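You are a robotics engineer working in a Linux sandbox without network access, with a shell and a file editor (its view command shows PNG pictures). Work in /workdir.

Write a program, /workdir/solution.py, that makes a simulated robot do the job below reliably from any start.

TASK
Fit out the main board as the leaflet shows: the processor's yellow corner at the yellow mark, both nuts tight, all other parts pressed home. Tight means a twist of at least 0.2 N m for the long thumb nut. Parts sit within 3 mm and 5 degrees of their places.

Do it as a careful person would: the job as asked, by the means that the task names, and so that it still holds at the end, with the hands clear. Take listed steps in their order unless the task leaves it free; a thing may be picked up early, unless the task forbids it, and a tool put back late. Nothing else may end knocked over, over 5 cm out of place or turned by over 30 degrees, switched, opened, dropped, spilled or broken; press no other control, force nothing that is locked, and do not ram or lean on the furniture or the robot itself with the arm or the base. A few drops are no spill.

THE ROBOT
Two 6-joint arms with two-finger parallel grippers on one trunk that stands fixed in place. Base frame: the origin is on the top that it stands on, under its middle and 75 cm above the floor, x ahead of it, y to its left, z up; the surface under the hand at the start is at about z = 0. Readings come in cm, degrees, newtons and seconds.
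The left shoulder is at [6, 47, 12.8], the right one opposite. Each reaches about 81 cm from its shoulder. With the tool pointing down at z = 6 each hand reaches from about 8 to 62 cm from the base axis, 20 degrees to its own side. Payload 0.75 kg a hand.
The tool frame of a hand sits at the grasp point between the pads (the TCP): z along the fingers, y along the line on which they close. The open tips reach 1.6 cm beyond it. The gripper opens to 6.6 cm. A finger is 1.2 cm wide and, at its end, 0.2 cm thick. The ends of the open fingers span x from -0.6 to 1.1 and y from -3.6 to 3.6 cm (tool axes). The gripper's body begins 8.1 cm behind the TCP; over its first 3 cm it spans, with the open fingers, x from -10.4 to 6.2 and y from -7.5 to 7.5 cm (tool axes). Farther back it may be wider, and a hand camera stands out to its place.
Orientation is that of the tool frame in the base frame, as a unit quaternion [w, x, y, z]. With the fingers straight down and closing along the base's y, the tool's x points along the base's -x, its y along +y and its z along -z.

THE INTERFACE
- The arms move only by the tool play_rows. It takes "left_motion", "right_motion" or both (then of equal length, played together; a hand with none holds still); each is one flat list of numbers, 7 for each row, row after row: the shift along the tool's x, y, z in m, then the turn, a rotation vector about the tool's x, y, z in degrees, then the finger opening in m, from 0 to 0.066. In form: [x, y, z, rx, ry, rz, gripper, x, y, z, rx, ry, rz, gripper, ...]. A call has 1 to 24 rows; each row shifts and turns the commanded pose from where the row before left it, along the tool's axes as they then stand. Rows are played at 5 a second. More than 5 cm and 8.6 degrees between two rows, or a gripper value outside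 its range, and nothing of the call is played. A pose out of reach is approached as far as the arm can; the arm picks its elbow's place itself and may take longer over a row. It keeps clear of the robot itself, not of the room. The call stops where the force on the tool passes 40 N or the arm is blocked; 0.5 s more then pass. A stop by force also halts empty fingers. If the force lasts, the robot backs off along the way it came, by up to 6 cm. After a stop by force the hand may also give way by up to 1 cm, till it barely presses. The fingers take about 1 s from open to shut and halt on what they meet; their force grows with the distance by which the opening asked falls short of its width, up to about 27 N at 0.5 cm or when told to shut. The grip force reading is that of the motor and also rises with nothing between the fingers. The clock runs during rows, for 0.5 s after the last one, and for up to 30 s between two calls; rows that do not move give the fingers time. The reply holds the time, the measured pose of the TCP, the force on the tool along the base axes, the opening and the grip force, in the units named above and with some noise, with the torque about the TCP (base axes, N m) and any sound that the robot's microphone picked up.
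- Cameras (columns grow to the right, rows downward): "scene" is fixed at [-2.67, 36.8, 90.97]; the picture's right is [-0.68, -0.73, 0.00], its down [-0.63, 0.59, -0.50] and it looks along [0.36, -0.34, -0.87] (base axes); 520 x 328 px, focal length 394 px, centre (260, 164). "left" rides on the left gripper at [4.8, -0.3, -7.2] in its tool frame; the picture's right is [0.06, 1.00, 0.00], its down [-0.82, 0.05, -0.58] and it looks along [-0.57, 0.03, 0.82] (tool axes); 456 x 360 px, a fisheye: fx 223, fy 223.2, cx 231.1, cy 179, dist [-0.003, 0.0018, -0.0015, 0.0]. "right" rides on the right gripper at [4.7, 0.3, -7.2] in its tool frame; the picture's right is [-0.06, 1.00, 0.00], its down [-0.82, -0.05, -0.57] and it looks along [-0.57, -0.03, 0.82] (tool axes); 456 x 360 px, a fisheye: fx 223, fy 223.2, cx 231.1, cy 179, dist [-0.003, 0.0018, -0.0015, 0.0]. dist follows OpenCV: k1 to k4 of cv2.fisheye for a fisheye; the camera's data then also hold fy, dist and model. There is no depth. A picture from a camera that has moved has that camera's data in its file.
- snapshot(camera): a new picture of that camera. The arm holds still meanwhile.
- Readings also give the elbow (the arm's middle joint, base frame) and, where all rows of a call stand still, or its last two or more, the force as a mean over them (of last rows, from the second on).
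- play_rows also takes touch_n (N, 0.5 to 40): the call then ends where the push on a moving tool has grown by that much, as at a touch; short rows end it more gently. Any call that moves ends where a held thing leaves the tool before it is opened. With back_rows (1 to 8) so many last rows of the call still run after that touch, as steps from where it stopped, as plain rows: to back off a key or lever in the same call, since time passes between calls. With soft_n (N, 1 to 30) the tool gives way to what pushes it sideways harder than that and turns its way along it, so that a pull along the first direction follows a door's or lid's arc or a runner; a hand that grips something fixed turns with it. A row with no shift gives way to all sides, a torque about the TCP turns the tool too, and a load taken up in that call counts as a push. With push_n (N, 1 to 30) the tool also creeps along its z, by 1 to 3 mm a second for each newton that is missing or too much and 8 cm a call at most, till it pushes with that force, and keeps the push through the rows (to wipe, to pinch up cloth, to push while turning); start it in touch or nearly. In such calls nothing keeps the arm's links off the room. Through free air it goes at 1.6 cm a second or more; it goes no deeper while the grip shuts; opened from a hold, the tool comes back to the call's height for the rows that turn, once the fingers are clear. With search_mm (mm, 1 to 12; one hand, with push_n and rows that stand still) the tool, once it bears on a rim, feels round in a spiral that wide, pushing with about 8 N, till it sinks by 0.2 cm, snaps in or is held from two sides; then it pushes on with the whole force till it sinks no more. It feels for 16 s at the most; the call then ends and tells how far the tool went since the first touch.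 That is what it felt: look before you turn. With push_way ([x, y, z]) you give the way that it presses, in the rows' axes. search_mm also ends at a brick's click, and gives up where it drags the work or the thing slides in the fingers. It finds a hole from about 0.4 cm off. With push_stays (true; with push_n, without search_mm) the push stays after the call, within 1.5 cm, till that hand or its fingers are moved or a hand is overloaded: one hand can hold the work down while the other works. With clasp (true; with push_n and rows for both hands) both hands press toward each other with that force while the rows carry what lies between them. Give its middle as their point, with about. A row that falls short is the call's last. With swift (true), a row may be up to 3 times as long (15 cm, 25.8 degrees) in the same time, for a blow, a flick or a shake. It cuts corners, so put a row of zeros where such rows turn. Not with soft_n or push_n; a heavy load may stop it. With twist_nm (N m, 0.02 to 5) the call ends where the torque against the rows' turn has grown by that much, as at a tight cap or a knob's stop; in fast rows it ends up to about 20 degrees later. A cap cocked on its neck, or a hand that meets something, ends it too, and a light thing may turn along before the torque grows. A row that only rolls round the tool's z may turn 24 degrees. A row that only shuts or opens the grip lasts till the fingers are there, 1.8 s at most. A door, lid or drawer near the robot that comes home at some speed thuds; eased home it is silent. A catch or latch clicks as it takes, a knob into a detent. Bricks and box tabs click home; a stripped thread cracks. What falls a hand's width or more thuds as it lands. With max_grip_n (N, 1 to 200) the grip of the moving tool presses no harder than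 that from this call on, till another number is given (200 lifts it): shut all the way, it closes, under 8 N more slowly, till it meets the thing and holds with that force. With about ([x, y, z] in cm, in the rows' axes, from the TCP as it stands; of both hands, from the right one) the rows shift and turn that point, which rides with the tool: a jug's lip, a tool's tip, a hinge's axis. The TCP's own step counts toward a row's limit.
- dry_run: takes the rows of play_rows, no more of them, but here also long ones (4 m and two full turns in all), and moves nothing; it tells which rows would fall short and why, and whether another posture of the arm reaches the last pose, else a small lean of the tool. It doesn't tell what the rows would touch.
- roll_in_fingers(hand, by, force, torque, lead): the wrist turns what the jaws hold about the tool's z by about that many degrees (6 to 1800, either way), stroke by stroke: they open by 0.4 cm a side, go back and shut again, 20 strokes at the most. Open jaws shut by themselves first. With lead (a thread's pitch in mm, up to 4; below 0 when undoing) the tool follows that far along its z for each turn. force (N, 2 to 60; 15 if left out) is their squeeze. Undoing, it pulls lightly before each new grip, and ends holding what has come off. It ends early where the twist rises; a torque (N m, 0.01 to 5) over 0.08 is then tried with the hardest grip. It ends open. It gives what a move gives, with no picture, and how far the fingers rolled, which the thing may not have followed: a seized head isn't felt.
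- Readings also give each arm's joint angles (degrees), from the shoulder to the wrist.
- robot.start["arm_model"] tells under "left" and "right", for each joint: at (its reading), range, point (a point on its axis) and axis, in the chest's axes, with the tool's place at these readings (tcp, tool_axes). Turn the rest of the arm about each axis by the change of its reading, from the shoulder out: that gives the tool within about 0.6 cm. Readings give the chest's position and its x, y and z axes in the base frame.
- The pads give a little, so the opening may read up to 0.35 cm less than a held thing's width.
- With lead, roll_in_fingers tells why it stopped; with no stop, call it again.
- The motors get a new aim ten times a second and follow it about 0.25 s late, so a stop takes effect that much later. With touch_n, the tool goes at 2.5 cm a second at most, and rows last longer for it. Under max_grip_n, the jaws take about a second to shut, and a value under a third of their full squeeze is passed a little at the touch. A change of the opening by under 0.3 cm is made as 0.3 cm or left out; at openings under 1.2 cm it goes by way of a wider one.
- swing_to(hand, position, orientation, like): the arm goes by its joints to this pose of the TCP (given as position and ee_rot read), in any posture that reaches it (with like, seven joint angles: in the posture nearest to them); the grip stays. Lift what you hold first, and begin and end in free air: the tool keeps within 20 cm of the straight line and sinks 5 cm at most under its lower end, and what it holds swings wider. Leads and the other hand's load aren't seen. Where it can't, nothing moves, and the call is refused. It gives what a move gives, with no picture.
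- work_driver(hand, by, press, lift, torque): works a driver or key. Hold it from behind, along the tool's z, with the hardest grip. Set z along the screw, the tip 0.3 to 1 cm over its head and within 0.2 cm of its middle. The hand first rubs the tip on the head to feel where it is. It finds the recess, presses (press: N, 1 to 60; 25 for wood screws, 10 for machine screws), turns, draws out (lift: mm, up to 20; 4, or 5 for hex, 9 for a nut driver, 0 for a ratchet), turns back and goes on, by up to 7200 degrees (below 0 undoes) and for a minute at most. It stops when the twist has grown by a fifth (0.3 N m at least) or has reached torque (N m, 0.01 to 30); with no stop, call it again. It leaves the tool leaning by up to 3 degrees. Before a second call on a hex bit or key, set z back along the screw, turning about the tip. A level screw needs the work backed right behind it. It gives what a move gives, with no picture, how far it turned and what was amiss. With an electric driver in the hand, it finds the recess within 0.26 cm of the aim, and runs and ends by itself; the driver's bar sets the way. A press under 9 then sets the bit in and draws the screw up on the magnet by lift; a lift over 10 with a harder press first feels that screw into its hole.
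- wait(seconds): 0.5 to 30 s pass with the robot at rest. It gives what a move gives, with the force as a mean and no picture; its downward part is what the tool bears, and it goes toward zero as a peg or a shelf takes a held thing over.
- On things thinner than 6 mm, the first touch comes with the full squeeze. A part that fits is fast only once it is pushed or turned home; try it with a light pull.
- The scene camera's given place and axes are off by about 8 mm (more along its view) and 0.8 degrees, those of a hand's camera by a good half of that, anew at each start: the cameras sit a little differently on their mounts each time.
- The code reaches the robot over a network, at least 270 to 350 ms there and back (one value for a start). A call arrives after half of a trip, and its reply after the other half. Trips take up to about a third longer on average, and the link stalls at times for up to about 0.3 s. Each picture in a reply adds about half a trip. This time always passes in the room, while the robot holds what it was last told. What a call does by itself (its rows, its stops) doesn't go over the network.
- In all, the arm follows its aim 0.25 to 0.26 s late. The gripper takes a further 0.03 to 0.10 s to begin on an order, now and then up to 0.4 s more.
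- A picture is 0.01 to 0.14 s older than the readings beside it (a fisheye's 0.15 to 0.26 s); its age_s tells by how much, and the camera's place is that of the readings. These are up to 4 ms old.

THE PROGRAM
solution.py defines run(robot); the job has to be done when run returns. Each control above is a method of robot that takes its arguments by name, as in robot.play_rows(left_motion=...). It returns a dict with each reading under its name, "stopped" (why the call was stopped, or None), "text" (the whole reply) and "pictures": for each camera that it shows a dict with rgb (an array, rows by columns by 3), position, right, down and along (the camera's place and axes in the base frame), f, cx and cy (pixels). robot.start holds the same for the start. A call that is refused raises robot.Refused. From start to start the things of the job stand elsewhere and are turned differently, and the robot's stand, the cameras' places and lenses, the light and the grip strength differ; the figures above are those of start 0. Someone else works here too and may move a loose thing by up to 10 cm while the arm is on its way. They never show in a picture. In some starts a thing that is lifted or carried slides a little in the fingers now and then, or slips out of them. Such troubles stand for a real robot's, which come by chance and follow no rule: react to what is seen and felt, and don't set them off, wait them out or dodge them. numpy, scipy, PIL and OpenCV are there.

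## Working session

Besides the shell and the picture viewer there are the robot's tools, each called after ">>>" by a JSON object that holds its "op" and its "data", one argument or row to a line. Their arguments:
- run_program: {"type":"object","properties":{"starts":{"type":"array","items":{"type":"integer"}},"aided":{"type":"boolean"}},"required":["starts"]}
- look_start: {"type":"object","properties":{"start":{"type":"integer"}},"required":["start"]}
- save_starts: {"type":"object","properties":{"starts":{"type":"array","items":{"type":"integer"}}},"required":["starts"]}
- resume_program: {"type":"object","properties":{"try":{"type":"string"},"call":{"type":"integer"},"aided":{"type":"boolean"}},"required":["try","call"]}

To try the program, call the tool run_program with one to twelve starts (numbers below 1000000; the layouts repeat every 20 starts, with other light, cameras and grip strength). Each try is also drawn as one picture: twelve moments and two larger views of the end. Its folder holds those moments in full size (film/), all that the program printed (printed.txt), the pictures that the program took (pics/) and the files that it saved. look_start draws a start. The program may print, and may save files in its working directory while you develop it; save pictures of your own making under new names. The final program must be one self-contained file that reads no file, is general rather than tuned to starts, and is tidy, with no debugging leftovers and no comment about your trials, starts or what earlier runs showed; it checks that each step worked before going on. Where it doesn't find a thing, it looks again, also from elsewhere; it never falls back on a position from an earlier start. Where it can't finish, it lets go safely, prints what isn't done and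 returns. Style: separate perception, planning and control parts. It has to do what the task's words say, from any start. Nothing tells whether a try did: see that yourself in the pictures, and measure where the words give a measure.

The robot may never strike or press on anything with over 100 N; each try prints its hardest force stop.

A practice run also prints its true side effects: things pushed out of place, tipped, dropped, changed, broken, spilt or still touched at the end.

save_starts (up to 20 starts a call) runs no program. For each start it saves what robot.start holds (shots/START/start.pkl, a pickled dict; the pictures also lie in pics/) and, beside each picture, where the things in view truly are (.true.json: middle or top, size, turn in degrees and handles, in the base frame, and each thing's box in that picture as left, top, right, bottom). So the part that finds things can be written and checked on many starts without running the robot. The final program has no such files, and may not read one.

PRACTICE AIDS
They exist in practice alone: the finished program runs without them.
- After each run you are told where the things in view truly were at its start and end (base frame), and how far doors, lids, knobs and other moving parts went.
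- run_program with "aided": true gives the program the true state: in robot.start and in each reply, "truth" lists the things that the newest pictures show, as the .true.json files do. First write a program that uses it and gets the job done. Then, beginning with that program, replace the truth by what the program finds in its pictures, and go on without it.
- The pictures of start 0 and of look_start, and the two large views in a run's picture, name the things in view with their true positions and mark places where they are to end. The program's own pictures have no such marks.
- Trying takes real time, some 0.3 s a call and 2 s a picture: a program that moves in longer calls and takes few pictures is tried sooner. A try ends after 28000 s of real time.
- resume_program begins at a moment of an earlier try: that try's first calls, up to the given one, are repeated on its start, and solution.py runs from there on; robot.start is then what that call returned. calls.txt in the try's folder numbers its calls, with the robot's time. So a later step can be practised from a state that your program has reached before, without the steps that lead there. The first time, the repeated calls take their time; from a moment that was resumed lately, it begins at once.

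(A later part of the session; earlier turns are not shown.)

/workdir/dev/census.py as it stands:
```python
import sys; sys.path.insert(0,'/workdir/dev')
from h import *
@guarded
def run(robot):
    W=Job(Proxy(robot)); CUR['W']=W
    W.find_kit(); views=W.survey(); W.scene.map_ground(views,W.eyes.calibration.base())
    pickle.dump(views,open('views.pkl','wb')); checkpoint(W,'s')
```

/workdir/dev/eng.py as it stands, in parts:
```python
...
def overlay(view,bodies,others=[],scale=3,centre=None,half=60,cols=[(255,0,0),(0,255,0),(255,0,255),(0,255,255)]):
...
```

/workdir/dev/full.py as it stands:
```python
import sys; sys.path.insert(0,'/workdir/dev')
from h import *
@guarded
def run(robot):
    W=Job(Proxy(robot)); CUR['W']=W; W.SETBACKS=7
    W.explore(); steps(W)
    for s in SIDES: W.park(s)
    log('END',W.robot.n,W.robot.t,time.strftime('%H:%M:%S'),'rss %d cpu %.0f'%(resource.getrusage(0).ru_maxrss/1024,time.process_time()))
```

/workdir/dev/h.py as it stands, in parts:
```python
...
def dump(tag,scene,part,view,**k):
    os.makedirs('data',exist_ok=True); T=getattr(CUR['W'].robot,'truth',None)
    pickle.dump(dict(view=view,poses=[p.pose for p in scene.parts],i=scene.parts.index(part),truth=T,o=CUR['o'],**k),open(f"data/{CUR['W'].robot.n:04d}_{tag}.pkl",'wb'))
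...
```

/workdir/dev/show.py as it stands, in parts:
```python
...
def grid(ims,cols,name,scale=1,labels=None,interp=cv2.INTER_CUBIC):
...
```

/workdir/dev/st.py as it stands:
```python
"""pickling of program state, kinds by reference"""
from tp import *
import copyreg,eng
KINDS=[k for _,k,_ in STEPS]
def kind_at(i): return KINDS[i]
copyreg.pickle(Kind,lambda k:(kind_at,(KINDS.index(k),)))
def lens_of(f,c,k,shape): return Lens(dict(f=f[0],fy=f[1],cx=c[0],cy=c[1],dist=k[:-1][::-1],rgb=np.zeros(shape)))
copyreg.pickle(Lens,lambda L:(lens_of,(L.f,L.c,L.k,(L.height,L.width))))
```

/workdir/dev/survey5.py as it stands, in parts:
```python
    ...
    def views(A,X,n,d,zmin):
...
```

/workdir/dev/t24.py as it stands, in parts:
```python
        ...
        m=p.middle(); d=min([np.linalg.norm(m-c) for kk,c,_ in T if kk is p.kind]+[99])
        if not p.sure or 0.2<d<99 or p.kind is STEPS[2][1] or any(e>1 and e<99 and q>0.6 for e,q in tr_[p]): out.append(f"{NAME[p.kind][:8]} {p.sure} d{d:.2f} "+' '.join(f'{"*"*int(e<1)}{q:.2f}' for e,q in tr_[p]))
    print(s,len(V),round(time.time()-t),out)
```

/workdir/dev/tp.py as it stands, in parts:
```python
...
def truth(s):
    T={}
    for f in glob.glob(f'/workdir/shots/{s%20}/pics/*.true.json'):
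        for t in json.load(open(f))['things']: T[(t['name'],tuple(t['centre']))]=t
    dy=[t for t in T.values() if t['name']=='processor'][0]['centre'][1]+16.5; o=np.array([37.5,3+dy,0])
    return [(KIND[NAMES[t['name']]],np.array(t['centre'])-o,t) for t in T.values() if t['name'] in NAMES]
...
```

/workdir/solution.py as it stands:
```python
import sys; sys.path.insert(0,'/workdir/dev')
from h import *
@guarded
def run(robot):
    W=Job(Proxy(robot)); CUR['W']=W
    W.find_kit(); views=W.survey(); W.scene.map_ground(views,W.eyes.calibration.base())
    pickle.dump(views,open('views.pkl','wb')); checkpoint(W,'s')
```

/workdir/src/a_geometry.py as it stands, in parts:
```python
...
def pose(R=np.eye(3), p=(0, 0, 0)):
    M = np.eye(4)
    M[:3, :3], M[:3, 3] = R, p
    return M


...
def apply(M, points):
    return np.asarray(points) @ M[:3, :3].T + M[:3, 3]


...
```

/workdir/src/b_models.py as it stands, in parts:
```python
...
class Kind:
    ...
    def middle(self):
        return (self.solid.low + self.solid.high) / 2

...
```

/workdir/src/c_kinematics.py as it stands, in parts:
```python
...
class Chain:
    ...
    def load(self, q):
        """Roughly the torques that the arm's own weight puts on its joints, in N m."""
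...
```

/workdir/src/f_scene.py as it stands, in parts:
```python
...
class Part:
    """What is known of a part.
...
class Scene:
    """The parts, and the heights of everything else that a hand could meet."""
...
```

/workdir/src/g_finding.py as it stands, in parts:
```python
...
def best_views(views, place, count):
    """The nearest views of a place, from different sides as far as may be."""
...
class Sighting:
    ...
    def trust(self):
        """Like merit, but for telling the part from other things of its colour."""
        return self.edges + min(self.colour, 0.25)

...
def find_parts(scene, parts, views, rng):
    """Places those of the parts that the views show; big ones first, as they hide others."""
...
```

>>> {"op": "run_program", "data": {
  "starts": [100,104,105,106,108,109,111,113,114,115,116,117],
  "aided": true
}}

```text
start 100: the program ran to its end; ended at 79 s after 42 calls; force stops 0; side effects: none; picture: runs/025_start100/film.png
truly, at the start (base frame, cm): processor middle [33.6, -16.5, 1.9], turned -90.0 degrees; heat sink middle [47.8, -22.0, 2.3], turned -90.0 degrees; processor fan middle [44.4, -33.2, 1.6], turned 83.0 degrees; long thumb nut middle [42.2, -12.9, 1.8], turned 117.0 degrees; blue memory module middle [28.0, -22.0, 2.6], turned -90.0 degrees; long thumb nut middle [40.0, -19.7, 2.7], turned -90.0 degrees; blue memory module middle [23.4, -22.0, 2.6], turned -90.0 degrees; green network card middle [49.5, 32.8, 2.4], turned -168.0 degrees; red sound card middle [40.7, 27.3, 1.5], turned 84.0 degrees; chipset cooler middle [54.4, 10.9, 1.1], turned 148.0 degrees; black beeper middle [34.7, 19.7, 1.5], turned 50.0 degrees; orange firmware module middle [34.6, 32.6, 1.5], turned -106.0 degrees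; purple security module middle [47.8, 26.5, 1.5], turned -114.0 degrees; teal flash module middle [53.7, 20.1, 0.8], turned 39.0 degrees; yellow loopback plug middle [15.2, 14.1, 0.6], turned -133.0 degrees; yellow loopback plug middle [22.1, 5.0, 1.4], turned 77.0 degrees
truly, at the end (base frame, cm): processor middle [33.6, -16.5, 1.9], turned -90.0 degrees; heat sink middle [47.8, -22.0, 2.3], turned -90.0 degrees; processor fan middle [44.4, -33.2, 1.6], turned 83.0 degrees; long thumb nut middle [42.2, -12.9, 1.8], turned 117.0 degrees; blue memory module middle [28.0, -22.0, 2.6], turned -90.0 degrees; long thumb nut middle [40.0, -19.7, 2.7], turned -90.0 degrees; blue memory module middle [23.4, -22.0, 2.6], turned -90.0 degrees; green network card middle [49.5, 32.8, 2.4], turned -168.0 degrees; red sound card middle [40.7, 27.3, 1.5], turned 84.0 degrees; black beeper middle [34.7, 19.7, 1.5], turned 50.0 degrees; orange firmware module middle [34.6, 32.6, 1.5], turned -106.0 degrees; purple security module middle [47.8, 26.5, 1.5], turned -114.0 degrees; teal flash module middle [53.7, 20.1, 0.8], turned 39.0 degrees; yellow loopback plug middle [15.2, 14.1, 0.6], turned -133.0 degrees; yellow loopback plug middle [22.1, 5.0, 1.4], turned 77.0 degrees; white loopback plug middle [18.3, 30.5, 0.6], turned 29.0 degrees

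start 104: the program ran to its end; ended at 80 s after 43 calls; force stops 0; side effects: none; picture: runs/025_start104/film.png
truly, at the start (base frame, cm): processor middle [33.6, -21.5, 1.9], turned -90.0 degrees; heat sink middle [48.0, -33.5, 2.3], turned 73.0 degrees; processor fan middle [37.2, -30.7, 1.6], turned -113.0 degrees; long thumb nut middle [42.2, -18.9, 1.8], turned 65.0 degrees; blue memory module middle [28.0, -27.0, 2.6], turned -90.0 degrees; long thumb nut middle [40.0, -24.7, 2.7], turned -90.0 degrees; blue memory module middle [23.4, -27.0, 2.6], turned -90.0 degrees; green network card middle [52.1, 26.6, 1.5], turned -4.0 degrees; red sound card middle [39.2, 22.0, 1.5], turned 104.0 degrees; chipset cooler middle [43.5, 14.0, 1.9], turned -172.0 degrees; black beeper middle [54.5, 14.2, 0.7], turned -84.0 degrees; orange firmware module middle [44.7, 29.2, 1.5], turned 132.0 degrees; purple security module middle [32.0, 21.8, 1.5], turned -13.0 degrees; teal flash module middle [28.8, 17.3, 1.5], turned 18.0 degrees; yellow loopback plug middle [29.6, 29.1, 1.4], turned -112.0 degrees; yellow loopback plug middle [23.3, 17.1, 1.4], turned -135.0 degrees
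truly, at the end (base frame, cm): processor middle [33.6, -21.5, 1.9], turned -90.0 degrees; heat sink middle [48.0, -33.5, 2.3], turned 73.0 degrees; processor fan middle [37.2, -30.7, 1.6], turned -113.0 degrees; long thumb nut middle [42.2, -18.9, 1.8], turned 65.0 degrees; blue memory module middle [28.0, -27.0, 2.6], turned -90.0 degrees; long thumb nut middle [40.0, -24.7, 2.7], turned -90.0 degrees; blue memory module middle [23.4, -27.0, 2.6], turned -90.0 degrees; green network card middle [52.1, 26.6, 1.5], turned -4.0 degrees; red sound card middle [39.2, 22.0, 1.5], turned 104.0 degrees; chipset cooler middle [43.5, 14.0, 1.9], turned -172.0 degrees; black beeper middle [54.5, 14.2, 0.7], turned -84.0 degrees; orange firmware module middle [44.7, 29.2, 1.5], turned 132.0 degrees; purple security module middle [32.0, 21.8, 1.5], turned -13.0 degrees; teal flash module middle [28.8, 17.3, 1.5], turned 18.0 degrees; yellow loopback plug middle [29.6, 29.1, 1.4], turned -112.0 degrees; yellow loopback plug middle [23.3, 17.1, 1.4], turned -135.0 degrees

start 105: the program ran to its end; ended at 82 s after 43 calls; force stops 0; side effects: none; picture: runs/025_start105/film.png
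truly, at the start (base frame, cm): processor middle [33.6, -21.5, 1.9], turned -90.0 degrees; heat sink middle [53.3, -35.3, 2.2], turned 11.0 degrees; processor fan middle [41.4, -34.8, 1.6], turned -132.0 degrees; long thumb nut middle [44.4, -18.6, 1.8], turned -85.0 degrees; blue memory module middle [28.0, -27.0, 2.6], turned -90.0 degrees; long thumb nut middle [40.0, -24.7, 2.7], turned -90.0 degrees; blue memory module middle [23.4, -27.0, 2.6], turned -90.0 degrees; green network card middle [46.4, 31.0, 2.5], turned 87.0 degrees; red sound card middle [44.5, 25.5, 3.7], turned -90.0 degrees; chipset cooler middle [43.2, 21.3, 1.9], turned 176.0 degrees; black beeper middle [55.1, 18.8, 0.7], turned -15.0 degrees; orange firmware module middle [50.8, 23.4, 1.5], turned 81.0 degrees; purple security module middle [35.1, 26.7, 1.5], turned 45.0 degrees; teal flash module middle [47.3, 21.4, 1.5], turned -78.0 degrees; yellow loopback plug middle [18.3, 23.9, 0.6], turned 162.0 degrees; yellow loopback plug middle [22.8, 7.7, 1.4], turned -92.0 degrees
truly, at the end (base frame, cm): processor middle [33.6, -21.5, 1.9], turned -90.0 degrees; heat sink middle [53.3, -35.3, 2.2], turned 11.0 degrees; processor fan middle [41.4, -34.8, 1.6], turned -132.0 degrees; long thumb nut middle [44.4, -18.6, 1.8], turned -85.0 degrees; blue memory module middle [28.0, -27.0, 2.6], turned -90.0 degrees; long thumb nut middle [40.0, -24.7, 2.7], turned -90.0 degrees; blue memory module middle [23.4, -27.0, 2.6], turned -90.0 degrees; green network card middle [46.4, 31.0, 2.5], turned 87.0 degrees; red sound card middle [44.5, 25.5, 3.7], turned -90.0 degrees; chipset cooler middle [43.2, 21.3, 1.9], turned 176.0 degrees; black beeper middle [55.1, 18.8, 0.7], turned -15.0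 degrees; orange firmware module middle [50.8, 23.4, 1.5], turned 81.0 degrees; purple security module middle [35.1, 26.7, 1.5], turned 45.0 degrees; teal flash module middle [47.3, 21.4, 1.5], turned -78.0 degrees; yellow loopback plug middle [22.8, 7.7, 1.4], turned -92.0 degrees; main board kitting board middle [36.0, -2.0, 1.5], turned -90.0 degrees

start 106: the program ran to its end; ended at 77 s after 42 calls; force stops 0; side effects: none; picture: runs/025_start106/film.png
truly, at the start (base frame, cm): processor middle [33.6, -16.5, 1.9], turned -90.0 degrees; heat sink middle [49.8, -26.8, 2.3], turned 113.0 degrees; processor fan middle [38.6, -31.8, 1.6], turned 155.0 degrees; long thumb nut middle [41.6, -14.1, 1.8], turned -126.0 degrees; blue memory module middle [28.0, -22.0, 2.6], turned -90.0 degrees; long thumb nut middle [40.0, -19.7, 2.7], turned -90.0 degrees; blue memory module middle [23.4, -22.0, 2.6], turned -90.0 degrees; green network card middle [44.5, 36.0, 3.7], turned -90.0 degrees; red sound card middle [45.0, 28.7, 1.5], turned -20.0 degrees; chipset cooler middle [54.1, 25.7, 1.2], turned -73.0 degrees; black beeper middle [29.1, 20.2, 1.5], turned -111.0 degrees; orange firmware module middle [38.0, 27.6, 1.5], turned 146.0 degrees; purple security module middle [53.4, 35.5, 0.9], turned -31.0 degrees; teal flash module middle [37.2, 20.0, 1.5], turned 99.0 degrees; yellow loopback plug middle [26.4, 38.6, 1.4], turned 18.0 degrees; yellow loopback plug middle [15.6, 8.5, 0.6], turned 75.0 degrees
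truly, at the end (base frame, cm): processor middle [33.6, -16.5, 1.9], turned -90.0 degrees; heat sink middle [49.8, -26.8, 2.3], turned 113.0 degrees; processor fan middle [38.6, -31.8, 1.6], turned 155.0 degrees; long thumb nut middle [41.6, -14.1, 1.8], turned -126.0 degrees; blue memory module middle [28.0, -22.0, 2.6], turned -90.0 degrees; long thumb nut middle [40.0, -19.7, 2.7], turned -90.0 degrees; blue memory module middle [23.4, -22.0, 2.6], turned -90.0 degrees; green network card middle [44.5, 36.0, 3.7], turned -90.0 degrees; red sound card middle [45.0, 28.7, 1.5], turned -20.0 degrees; chipset cooler middle [54.1, 25.7, 1.2], turned -73.0 degrees; black beeper middle [29.1, 20.2, 1.5], turned -111.0 degrees; orange firmware module middle [38.0, 27.6, 1.5], turned 146.0 degrees; purple security module middle [53.4, 35.5, 0.9], turned -31.0 degrees; teal flash module middle [37.2, 20.0, 1.5], turned 99.0 degrees; yellow loopback plug middle [26.4, 38.6, 1.4], turned 18.0 degrees; yellow loopback plug middle [15.6, 8.5, 0.6], turned 75.0 degrees

start 108: the program ran to its end; ended at 71 s after 42 calls; force stops 0; side effects: none; picture: runs/025_start108/film.png
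truly, at the start (base frame, cm): processor middle [33.6, -16.5, 1.9], turned -90.0 degrees; heat sink middle [49.4, -25.8, 2.3], turned -115.0 degrees; processor fan middle [32.5, -32.4, 1.6], turned -178.0 degrees; long thumb nut middle [44.7, -14.8, 1.8], turned -151.0 degrees; blue memory module middle [28.0, -22.0, 2.6], turned -90.0 degrees; long thumb nut middle [39.3, -16.9, 1.8], turned 59.0 degrees; blue memory module middle [23.4, -22.0, 2.6], turned -90.0 degrees; green network card middle [53.3, 30.7, 1.3], turned -19.0 degrees; red sound card middle [40.2, 27.0, 1.5], turned -99.0 degrees; chipset cooler middle [53.1, 7.1, 1.1], turned -147.0 degrees; black beeper middle [45.5, 18.9, 1.5], turned -11.0 degrees; orange firmware module middle [53.6, 37.8, 1.1], turned -5.0 degrees; purple security module middle [30.9, 28.6, 1.5], turned -54.0 degrees; teal flash module middle [37.6, 22.8, 1.5], turned -84.0 degrees; yellow loopback plug middle [27.1, 38.4, 1.4], turned -177.0 degrees; yellow loopback plug middle [14.0, 6.4, 0.6], turned 170.0 degrees
truly, at the end (base frame, cm): processor middle [33.6, -16.5, 1.9], turned -90.0 degrees; heat sink middle [49.4, -25.8, 2.3], turned -115.0 degrees; processor fan middle [32.5, -32.4, 1.6], turned -178.0 degrees; long thumb nut middle [44.7, -14.8, 1.8], turned -151.0 degrees; blue memory module middle [28.0, -22.0, 2.6], turned -90.0 degrees; long thumb nut middle [39.3, -16.9, 1.8], turned 59.0 degrees; blue memory module middle [23.4, -22.0, 2.6], turned -90.0 degrees; green network card middle [53.3, 30.7, 1.3], turned -19.0 degrees; red sound card middle [40.2, 27.0, 1.5], turned -99.0 degrees; black beeper middle [45.5, 18.9, 1.5], turned -11.0 degrees; orange firmware module middle [53.6, 37.8, 1.1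], turned -5.0 degrees; purple security module middle [30.9, 28.6, 1.5], turned -54.0 degrees; teal flash module middle [37.6, 22.8, 1.5], turned -84.0 degrees; yellow loopback plug middle [27.1, 38.4, 1.4], turned -177.0 degrees; yellow loopback plug middle [14.0, 6.4, 0.6], turned 170.0 degrees; white loopback plug middle [18.9, -0.1, 1.0], turned 96.0 degrees

start 109: the program ran to its end; ended at 81 s after 42 calls; force stops 0; side effects: none; picture: runs/025_start109/film.png
truly, at the start (base frame, cm): processor middle [33.6, -16.5, 1.9], turned -90.0 degrees; heat sink middle [47.8, -22.0, 2.3], turned -90.0 degrees; processor fan middle [33.0, -27.6, 1.6], turned -19.0 degrees; long thumb nut middle [40.0, -14.5, 2.7], turned -90.0 degrees; blue memory module middle [28.0, -22.0, 2.6], turned -90.0 degrees; long thumb nut middle [40.0, -19.7, 2.7], turned -90.0 degrees; blue memory module middle [23.4, -22.0, 2.6], turned -90.0 degrees; green network card middle [51.3, 35.7, 1.5], turned 149.0 degrees; red sound card middle [44.5, 30.5, 3.7], turned -90.0 degrees; chipset cooler middle [43.8, 20.0, 2.0], turned 37.0 degrees; black beeper middle [50.9, 12.9, 1.5], turned -112.0 degrees; orange firmware module middle [35.8, 33.3, 1.5], turned -176.0 degrees; purple security module middle [42.9, 26.5, 1.5], turned -68.0 degrees; teal flash module middle [52.6, 24.8, 1.3], turned 12.0 degrees; yellow loopback plug middle [20.5, 24.5, 1.4], turned -38.0 degrees; yellow loopback plug middle [23.3, 10.5, 1.4], turned 86.0 degrees
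truly, at the end (base frame, cm): processor middle [33.6, -16.5, 1.9], turned -90.0 degrees; heat sink middle [47.8, -22.0, 2.3], turned -90.0 degrees; processor fan middle [33.0, -27.6, 1.6], turned -19.0 degrees; long thumb nut middle [40.0, -14.5, 2.7], turned -90.0 degrees; blue memory module middle [28.0, -22.0, 2.6], turned -90.0 degrees; long thumb nut middle [40.0, -19.7, 2.7], turned -90.0 degrees; blue memory module middle [23.4, -22.0, 2.6], turned -90.0 degrees; green network card middle [51.3, 35.7, 1.5], turned 149.0 degrees; red sound card middle [44.5, 30.5, 3.7], turned -90.0 degrees; orange firmware module middle [35.8, 33.3, 1.5], turned -176.0 degrees; purple security module middle [42.9, 26.5, 1.5], turned -68.0 degrees; teal flash module middle [52.6, 24.8, 1.3], turned 12.0 degrees; yellow loopback plug middle [20.5, 24.5, 1.4], turned -38.0 degrees; yellow loopback plug middle [23.3, 10.5, 1.4], turned 86.0 degrees; white loopback plug middle [18.5, 34.5, 0.9], turned 93.0 degrees; main board kitting board middle [36.0, 3.0, 1.5], turned -90.0 degrees

start 111: the program ran to its end; ended at 73 s after 42 calls; force stops 0; side effects: none; picture: runs/025_start111/film.png
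truly, at the start (base frame, cm): processor middle [33.6, -16.5, 1.9], turned -90.0 degrees; heat sink middle [50.5, -22.3, 2.3], turned 139.0 degrees; processor fan middle [37.5, -28.5, 1.6], turned -90.0 degrees; long thumb nut middle [43.5, -13.3, 1.8], turned -13.0 degrees; blue memory module middle [28.0, -22.0, 2.6], turned -90.0 degrees; long thumb nut middle [38.4, -18.9, 1.8], turned 93.0 degrees; blue memory module middle [23.4, -22.0, 2.6], turned -90.0 degrees; green network card middle [39.5, 33.5, 2.5], turned -67.0 degrees; red sound card middle [51.2, 32.6, 1.7], turned -15.0 degrees; chipset cooler middle [51.0, 26.4, 1.9], turned 29.0 degrees; black beeper middle [53.4, 15.6, 0.7], turned -169.0 degrees; orange firmware module middle [32.6, 38.4, 1.5], turned 110.0 degrees; purple security module middle [39.9, 26.7, 1.5], turned 169.0 degrees; teal flash module middle [53.9, 9.0, 0.7], turned 21.0 degrees; yellow loopback plug middle [11.2, 18.6, 0.6], turned 4.0 degrees; yellow loopback plug middle [18.4, 21.0, 0.6], turned 142.0 degrees
truly, at the end (base frame, cm): processor middle [33.6, -16.5, 1.9], turned -90.0 degrees; heat sink middle [50.5, -22.3, 2.3], turned 139.0 degrees; processor fan middle [37.5, -28.5, 1.6], turned -90.0 degrees; long thumb nut middle [43.5, -13.3, 1.8], turned -13.0 degrees; blue memory module middle [28.0, -22.0, 2.6], turned -90.0 degrees; long thumb nut middle [38.4, -18.9, 1.8], turned 93.0 degrees; blue memory module middle [23.4, -22.0, 2.6], turned -90.0 degrees; green network card middle [39.5, 33.5, 2.5], turned -67.0 degrees; red sound card middle [51.2, 32.6, 1.7], turned -15.0 degrees; chipset cooler middle [51.0, 26.4, 1.9], turned 29.0 degrees; black beeper middle [53.4, 15.6, 0.7], turned -169.0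 degrees; orange firmware module middle [32.6, 38.4, 1.5], turned 110.0 degrees; purple security module middle [39.9, 26.7, 1.5], turned 169.0 degrees; teal flash module middle [53.9, 9.0, 0.7], turned 21.0 degrees; yellow loopback plug middle [11.2, 18.6, 0.6], turned 4.0 degrees; yellow loopback plug middle [18.4, 21.0, 0.6], turned 142.0 degrees

start 113: the program ran to its end; ended at 83 s after 42 calls; force stops 0; side effects: none; picture: runs/025_start113/film.png
truly, at the start (base frame, cm): processor middle [33.6, -16.5, 1.9], turned -90.0 degrees; heat sink middle [45.4, -28.4, 2.3], turned 30.0 degrees; processor fan middle [34.0, -26.6, 1.6], turned -99.0 degrees; long thumb nut middle [40.0, -14.5, 2.7], turned -90.0 degrees; blue memory module middle [28.0, -22.0, 2.6], turned -90.0 degrees; long thumb nut middle [40.0, -19.7, 2.7], turned -90.0 degrees; blue memory module middle [23.4, -22.0, 2.6], turned -90.0 degrees; green network card middle [44.5, 36.0, 3.7], turned -90.0 degrees; red sound card middle [37.5, 33.1, 1.5], turned 152.0 degrees; chipset cooler middle [30.5, 23.1, 1.9], turned -91.0 degrees; black beeper middle [54.3, -3.3, 0.7], turned 10.0 degrees; orange firmware module middle [31.9, 32.5, 1.5], turned 13.0 degrees; purple security module middle [53.2, 26.6, 0.8], turned 0.0 degrees; teal flash module middle [37.8, 25.6, 1.5], turned 3.0 degrees; yellow loopback plug middle [19.6, 21.6, 1.3], turned -111.0 degrees; yellow loopback plug middle [20.5, 1.1, 1.4], turned -164.0 degrees
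truly, at the end (base frame, cm): processor middle [33.6, -16.5, 1.9], turned -90.0 degrees; heat sink middle [45.4, -28.4, 2.3], turned 30.0 degrees; processor fan middle [34.0, -26.6, 1.6], turned -99.0 degrees; blue memory module middle [28.0, -22.0, 2.6], turned -90.0 degrees; blue memory module middle [23.4, -22.0, 2.6], turned -90.0 degrees; green network card middle [44.5, 36.0, 3.7], turned -90.0 degrees; red sound card middle [37.5, 33.1, 1.5], turned 152.0 degrees; chipset cooler middle [30.5, 23.1, 1.9], turned -91.0 degrees; orange firmware module middle [31.9, 32.5, 1.5], turned 13.0 degrees; purple security module middle [53.2, 26.6, 0.8], turned 0.0 degrees; teal flash module middle [37.8, 25.6, 1.5], turned 3.0 degrees; yellow loopback plug middle [19.6, 21.6, 1.3], turned -111.0 degrees; yellow loopback plug middle [20.5, 1.1, 1.4], turned -164.0 degrees; white loopback plug middle [21.4, 8.8, 1.4], turned -161.0 degrees; main board kitting board middle [36.0, 3.0, 1.5], turned -90.0 degrees; bare main board middle [37.5, 3.0, 3.2], turned -90.0 degrees

start 114: the program ran to its end; ended at 88 s after 44 calls; force stops 0; side effects: none; picture: runs/025_start114/film.png
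truly, at the start (base frame, cm): processor middle [33.6, -26.5, 1.9], turned -90.0 degrees; heat sink middle [53.6, -37.2, 2.1], turned -113.0 degrees; processor fan middle [37.8, -41.1, 1.6], turned -120.0 degrees; long thumb nut middle [38.8, -25.4, 1.8], turned 115.0 degrees; blue memory module middle [28.0, -32.0, 2.6], turned -90.0 degrees; long thumb nut middle [43.1, -27.9, 1.8], turned 96.0 degrees; blue memory module middle [23.4, -32.0, 2.6], turned -90.0 degrees; green network card middle [44.5, 26.0, 3.7], turned -90.0 degrees; red sound card middle [44.5, 20.5, 3.7], turned -90.0 degrees; chipset cooler middle [41.5, 9.2, 1.9], turned 72.0 degrees; black beeper middle [55.9, 11.7, 0.7], turned 27.0 degrees; orange firmware module middle [37.4, 23.3, 1.5], turned -137.0 degrees; purple security module middle [51.5, 20.9, 1.5], turned 15.0 degrees; teal flash module middle [51.2, 8.7, 1.5], turned -27.0 degrees; yellow loopback plug middle [11.7, -7.9, 0.6], turned 84.0 degrees; yellow loopback plug middle [22.0, 4.1, 1.4], turned -155.0 degrees
truly, at the end (base frame, cm): processor middle [33.6, -26.5, 1.9], turned -90.0 degrees; heat sink middle [53.6, -37.2, 2.1], turned -113.0 degrees; processor fan middle [37.8, -41.1, 1.6], turned -120.0 degrees; long thumb nut middle [38.8, -25.4, 1.8], turned 115.0 degrees; blue memory module middle [28.0, -32.0, 2.6], turned -90.0 degrees; long thumb nut middle [43.1, -27.9, 1.8], turned 96.0 degrees; blue memory module middle [23.4, -32.0, 2.6], turned -90.0 degrees; green network card middle [44.5, 26.0, 3.7], turned -90.0 degrees; red sound card middle [44.5, 20.5, 3.7], turned -90.0 degrees; chipset cooler middle [41.5, 9.2, 1.9], turned 72.0 degrees; orange firmware module middle [37.4, 23.3, 1.5], turned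 -137.0 degrees; purple security module middle [51.5, 20.9, 1.5], turned 15.0 degrees; teal flash module middle [51.2, 8.7, 1.5], turned -27.0 degrees; yellow loopback plug middle [11.7, -7.9, 0.6], turned 84.0 degrees; yellow loopback plug middle [22.0, 4.1, 1.4], turned -155.0 degrees; white loopback plug middle [17.4, 12.3, 0.6], turned -40.0 degrees

start 115: the program ran to its end; ended at 83 s after 43 calls; force stops 0; side effects: none; picture: runs/025_start115/film.png
truly, at the start (base frame, cm): processor middle [33.6, -16.5, 1.9], turned -90.0 degrees; heat sink middle [54.1, -29.8, 2.1], turned -170.0 degrees; processor fan middle [34.2, -28.7, 1.6], turned -143.0 degrees; long thumb nut middle [41.9, -13.5, 1.8], turned -18.0 degrees; blue memory module middle [28.0, -22.0, 2.6], turned -90.0 degrees; long thumb nut middle [44.4, -18.3, 1.8], turned 155.0 degrees; blue memory module middle [23.4, -22.0, 2.6], turned -90.0 degrees; green network card middle [52.6, 31.0, 1.4], turned 0.0 degrees; red sound card middle [44.1, 27.2, 2.4], turned -15.0 degrees; chipset cooler middle [54.3, 22.8, 1.2], turned -79.0 degrees; black beeper middle [44.5, 23.1, 1.5], turned -66.0 degrees; orange firmware module middle [32.0, 32.2, 1.5], turned 140.0 degrees; purple security module middle [32.3, 38.1, 1.5], turned -56.0 degrees; teal flash module middle [33.3, 25.5, 1.5], turned -105.0 degrees; yellow loopback plug middle [27.1, 31.4, 1.4], turned 67.0 degrees; yellow loopback plug middle [21.8, 35.1, 1.4], turned 175.0 degrees
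truly, at the end (base frame, cm): processor middle [33.6, -16.5, 1.9], turned -90.0 degrees; heat sink middle [54.1, -29.8, 2.1], turned -170.0 degrees; processor fan middle [34.2, -28.7, 1.6], turned -143.0 degrees; long thumb nut middle [41.9, -13.5, 1.8], turned -18.0 degrees; blue memory module middle [28.0, -22.0, 2.6], turned -90.0 degrees; long thumb nut middle [44.4, -18.3, 1.8], turned 155.0 degrees; blue memory module middle [23.4, -22.0, 2.6], turned -90.0 degrees; green network card middle [52.6, 31.0, 1.4], turned 0.0 degrees; red sound card middle [44.1, 27.2, 2.4], turned -15.0 degrees; chipset cooler middle [54.3, 22.8, 1.2], turned -79.0 degrees; black beeper middle [44.5, 23.1, 1.5], turned -66.0 degrees; orange firmware module middle [32.0, 32.2, 1.5], turned 140.0 degrees; purple security module middle [32.3, 38.1, 1.5], turned -56.0 degrees; teal flash module middle [33.3, 25.5, 1.5], turned -105.0 degrees; yellow loopback plug middle [27.1, 31.4, 1.4], turned 67.0 degrees; yellow loopback plug middle [21.8, 35.1, 1.4], turned 175.0 degrees

start 116: the program ran to its end; ended at 77 s after 43 calls; force stops 0; side effects: none; picture: runs/025_start116/film.png
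truly, at the start (base frame, cm): processor middle [33.6, -16.5, 1.9], turned -90.0 degrees; heat sink middle [52.3, -30.5, 2.3], turned 20.0 degrees; processor fan middle [37.4, -25.7, 1.6], turned 89.0 degrees; long thumb nut middle [44.8, -15.2, 1.8], turned -127.0 degrees; blue memory module middle [28.0, -22.0, 2.6], turned -90.0 degrees; long thumb nut middle [40.3, -18.4, 1.8], turned 160.0 degrees; blue memory module middle [23.4, -22.0, 2.6], turned -90.0 degrees; green network card middle [47.6, 33.4, 2.7], turned 98.0 degrees; red sound card middle [51.4, 27.3, 1.7], turned 15.0 degrees; chipset cooler middle [55.0, 4.9, 1.1], turned -131.0 degrees; black beeper middle [53.5, 20.2, 0.7], turned 96.0 degrees; orange firmware module middle [41.5, 27.5, 1.5], turned -113.0 degrees; purple security module middle [34.0, 38.0, 1.5], turned 110.0 degrees; teal flash module middle [53.6, -3.7, 1.2], turned -22.0 degrees; yellow loopback plug middle [20.1, 23.2, 1.4], turned 74.0 degrees; yellow loopback plug middle [20.9, 9.4, 1.4], turned -117.0 degrees
truly, at the end (base frame, cm): processor middle [33.6, -16.5, 1.9], turned -90.0 degrees; heat sink middle [52.3, -30.5, 2.3], turned 20.0 degrees; processor fan middle [37.4, -25.7, 1.6], turned 89.0 degrees; long thumb nut middle [44.8, -15.2, 1.8], turned -127.0 degrees; blue memory module middle [28.0, -22.0, 2.6], turned -90.0 degrees; long thumb nut middle [40.3, -18.4, 1.8], turned 160.0 degrees; blue memory module middle [23.4, -22.0, 2.6], turned -90.0 degrees; green network card middle [47.6, 33.4, 2.7], turned 98.0 degrees; red sound card middle [51.4, 27.3, 1.7], turned 15.0 degrees; chipset cooler middle [55.0, 4.9, 1.1], turned -131.0 degrees; black beeper middle [53.5, 20.2, 0.7], turned 96.0 degrees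; orange firmware module middle [41.5, 27.5, 1.5], turned -113.0 degrees; purple security module middle [34.0, 38.0, 1.5], turned 110.0 degrees; teal flash module middle [53.6, -3.7, 1.2], turned -22.0 degrees; yellow loopback plug middle [20.1, 23.2, 1.4], turned 74.0 degrees; yellow loopback plug middle [20.9, 9.4, 1.4], turned -117.0 degrees

start 117: the program ran to its end; ended at 79 s after 42 calls; force stops 0; side effects: none; picture: runs/025_start117/film.png
truly, at the start (base frame, cm): processor middle [33.6, -26.5, 1.9], turned -90.0 degrees; heat sink middle [47.9, -39.6, 2.3], turned -173.0 degrees; processor fan middle [33.9, -38.8, 1.6], turned -45.0 degrees; long thumb nut middle [40.0, -24.5, 2.7], turned -90.0 degrees; blue memory module middle [28.0, -32.0, 2.6], turned -90.0 degrees; long thumb nut middle [40.0, -29.7, 2.7], turned -90.0 degrees; blue memory module middle [23.4, -32.0, 2.6], turned -90.0 degrees; green network card middle [50.1, 28.7, 1.7], turned -96.0 degrees; red sound card middle [44.5, 20.5, 3.7], turned -90.0 degrees; chipset cooler middle [54.0, 14.8, 1.1], turned -29.0 degrees; black beeper middle [50.2, -10.1, 1.5], turned -118.0 degrees; orange firmware module middle [30.8, 18.9, 1.5], turned 5.0 degrees; purple security module middle [45.5, 17.3, 1.5], turned 101.0 degrees; teal flash module middle [30.3, 14.1, 1.5], turned -159.0 degrees; yellow loopback plug middle [19.4, 23.8, 1.2], turned -74.0 degrees; yellow loopback plug middle [22.2, -3.5, 1.4], turned 99.0 degrees
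truly, at the end (base frame, cm): processor middle [33.6, -26.5, 1.9], turned -90.0 degrees; heat sink middle [47.9, -39.6, 2.3], turned -173.0 degrees; processor fan middle [33.9, -38.8, 1.6], turned -45.0 degrees; long thumb nut middle [40.0, -24.5, 2.7], turned -90.0 degrees; blue memory module middle [28.0, -32.0, 2.6], turned -90.0 degrees; long thumb nut middle [40.0, -29.7, 2.7], turned -90.0 degrees; blue memory module middle [23.4, -32.0, 2.6], turned -90.0 degrees; green network card middle [50.1, 28.7, 1.7], turned -96.0 degrees; red sound card middle [44.5, 20.5, 3.7], turned -90.0 degrees; chipset cooler middle [54.0, 14.8, 1.1], turned -29.0 degrees; black beeper middle [50.2, -10.1, 1.5], turned -118.0 degrees; orange firmware module middle [30.8, 18.9, 1.5], turned 5.0 degrees; purple security module middle [45.5, 17.3, 1.5], turned 101.0 degrees; teal flash module middle [30.3, 14.1, 1.5], turned -159.0 degrees; yellow loopback plug middle [19.4, 23.8, 1.2], turned -74.0 degrees; yellow loopback plug middle [22.2, -3.5, 1.4], turned 99.0 degrees
```

```bash
cd /workdir/dev; cp full.py ../solution.py
cat > t32.py <<'E'
import os,sys; os.chdir('/tmp'); sys.path.insert(0,'/workdir/dev')
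from h import *
import glob
eng.find_parts=eng.find_parts.__globals__['_fp'] if '_fp' in eng.find_parts.__globals__ else eng.find_parts
fs=sorted(glob.glob('/workdir/runs/02[45]_start*/views.pkl'))
fs=[f for f in fs if len(sys.argv)<3 or f.split('start')[1].split('/')[0] in sys.argv[2:]]
for f in fs[int(sys.argv[1])::2] if sys.argv[1]!='a' else fs:
    s=int(f.split('start')[1].split('/')[0]); V=pickle.load(open(f,'rb')); T=truth(s); out=[]; t=time.time()
    W,n,x=pickle.load(open(glob.glob(f[:-9]+'cp_[0s].pkl')[0],'rb')); S=W.scene
    S.parts=[Part(k) for _,k,_ in STEPS]; S.floor=Scene().floor; tr_={}
    _b=eng.sightings
    def sg(scene,part,*a):
        for g in _b(scene,part,*a):
            if g: tr_.setdefault(part,[]).append((min([np.linalg.norm(apply(g.pose,g.kind.middle())-c) for kk,c,_ in T if kk is g.kind]+[99]),g.trust()))
            yield g
    eng.sightings=sg; eng.find_parts(S,S.parts,V,W.rng); eng.sightings=_b
    for p in S.parts:
        if p.pose is None: out.append(NAME[p.kind]+' MISSING'); continue
        m=p.middle(); d,tt=min([(np.linalg.norm(m-c),q['tilt']) for kk,c,q in T if kk is p.kind]+[(99,0)]); dt=abs(tt-np.degrees(np.arccos(p.pose[2,2].clip(-1,1))))*(d<99)
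        if not p.sure or 0.25<d<99 or dt>8 or any(1<e<99 and q>0.66 for e,q in tr_[p]): out.append(f"{NAME[p.kind][:8]} {'S' if p.sure else 'u'} d{d:.1f} t{dt:.0f} "+' '.join(f'{"*"*int(e<1)}{q:.2f}'.replace('0.','.') for e,q in tr_[p]))
    pickle.dump([p.pose for p in S.parts],open(f'/tmp/found_{s}.pkl','wb'))
    print(s,round(time.time()-t),'s:',' | '.join(out),flush=True)
E
(timeout 570 python3 t32.py 0 > /tmp/o0 2>&1 & timeout 570 python3 t32.py 1 > /tmp/o1 2>&1; wait); cat /tmp/o0 /tmp/o1 | cut -c1-400 | head -30
```

```text
1 22 s: 
12 22 s: chipset  u d0.1 t2 *.66 .39 .35
3 13 s: chipset  u d0.1 t0 .32 *.70
100 20 s: chipset  u d0.1 t1 *.61 .28 *.61 | teal mod u d0.0 t4 *.63
105 21 s: chipset  u d0.1 t0 *.69 .14 *.68 *.69 *.68
108 23 s: chipset  u d0.1 t2 *.62 .36 .21 *.62 | orange m S d0.1 t1 .86 *1.03 | memory m S d0.5 t3 *.27 *1.03
111 31 s: processo u d0.1 t0 *.69 .23 | beeper u d0.1 t1 *.71 .41 | chipset  u d0.1 t1 *.57 .36 .37 *.57 *.57 | white plug MISSING
114 28 s: processo u d0.1 t2 *.68 -.12 .18 .11 | beeper MISSING | chipset cooler MISSING | yellow p S d0.3 t0 .42 *.81 *.93 | red card u d0.1 t0 *.64 .08 *.65 | green ca u d0.1 t1 -.48 *.71 *.71
116 27 s: beeper u d0.1 t28 *.70 .04 | chipset  u d0.1 t0 *.58 .31 *.58 .16 .25
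10 21 s: purple m u d0.1 t12 *.68
2 20 s: 
7 25 s: chipset  u d0.1 t3 *.71 .33 .17 | teal mod u d0.1 t2 *.70 *.69
104 16 s: 
106 17 s: 
109 23 s: chipset  u d0.0 t0 *.65 .19 .19 *.65 *.61
113 17 s: green ca u d0.1 t0 -.42 *.69 *.67
115 23 s: 
117 17 s: yellow p S d0.7 t43 *.95 | memory m u d0.1 t4 *.17 *.62 *.65
```

```bash
cd /workdir/dev; cat > t33.py <<'E'
import os,sys; os.chdir('/tmp'); sys.path.insert(0,'/workdir/dev')
from h import *
import glob
ims=[];L=[]
for a in sys.argv[1:]:
    s,i,*k=map(int,a.split(':')); V=pickle.load(open(glob.glob(f'/workdir/runs/02[45]_start{s}/views.pkl')[0],'rb')); P=pickle.load(open(f'found_{s}.pkl','rb')); kind=STEPS[i][1]
    c=apply(P[i],kind.middle()) if P[i] is not None else [c for kk,c,_ in truth(s)+truth(s) if kk is kind][0]
    B=[(KIT,np.eye(4))]+[(STEPS[j][1].solid,M) for j,M in enumerate(P) if M is not None and j!=i]+GROUND
    for v in best_views(V,c,3):
        ims.append(cv2.resize(overlay(v,[(kind.solid,P[i])] if P[i] is not None else [],B,4,c,32 if kind.solid.radius<4.5 else 80),(256,256),interpolation=cv2.INTER_AREA)); L.append(f'{a} {np.linalg.norm(v.pose[:3,3]-c):.0f}cm')
grid(ims,6,'a',labels=L)
E
python3 t33.py 114:1 114:2 114:15 117:7 117:8 116:1 2>&1 | tail -3
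```

```text
(no output)
```

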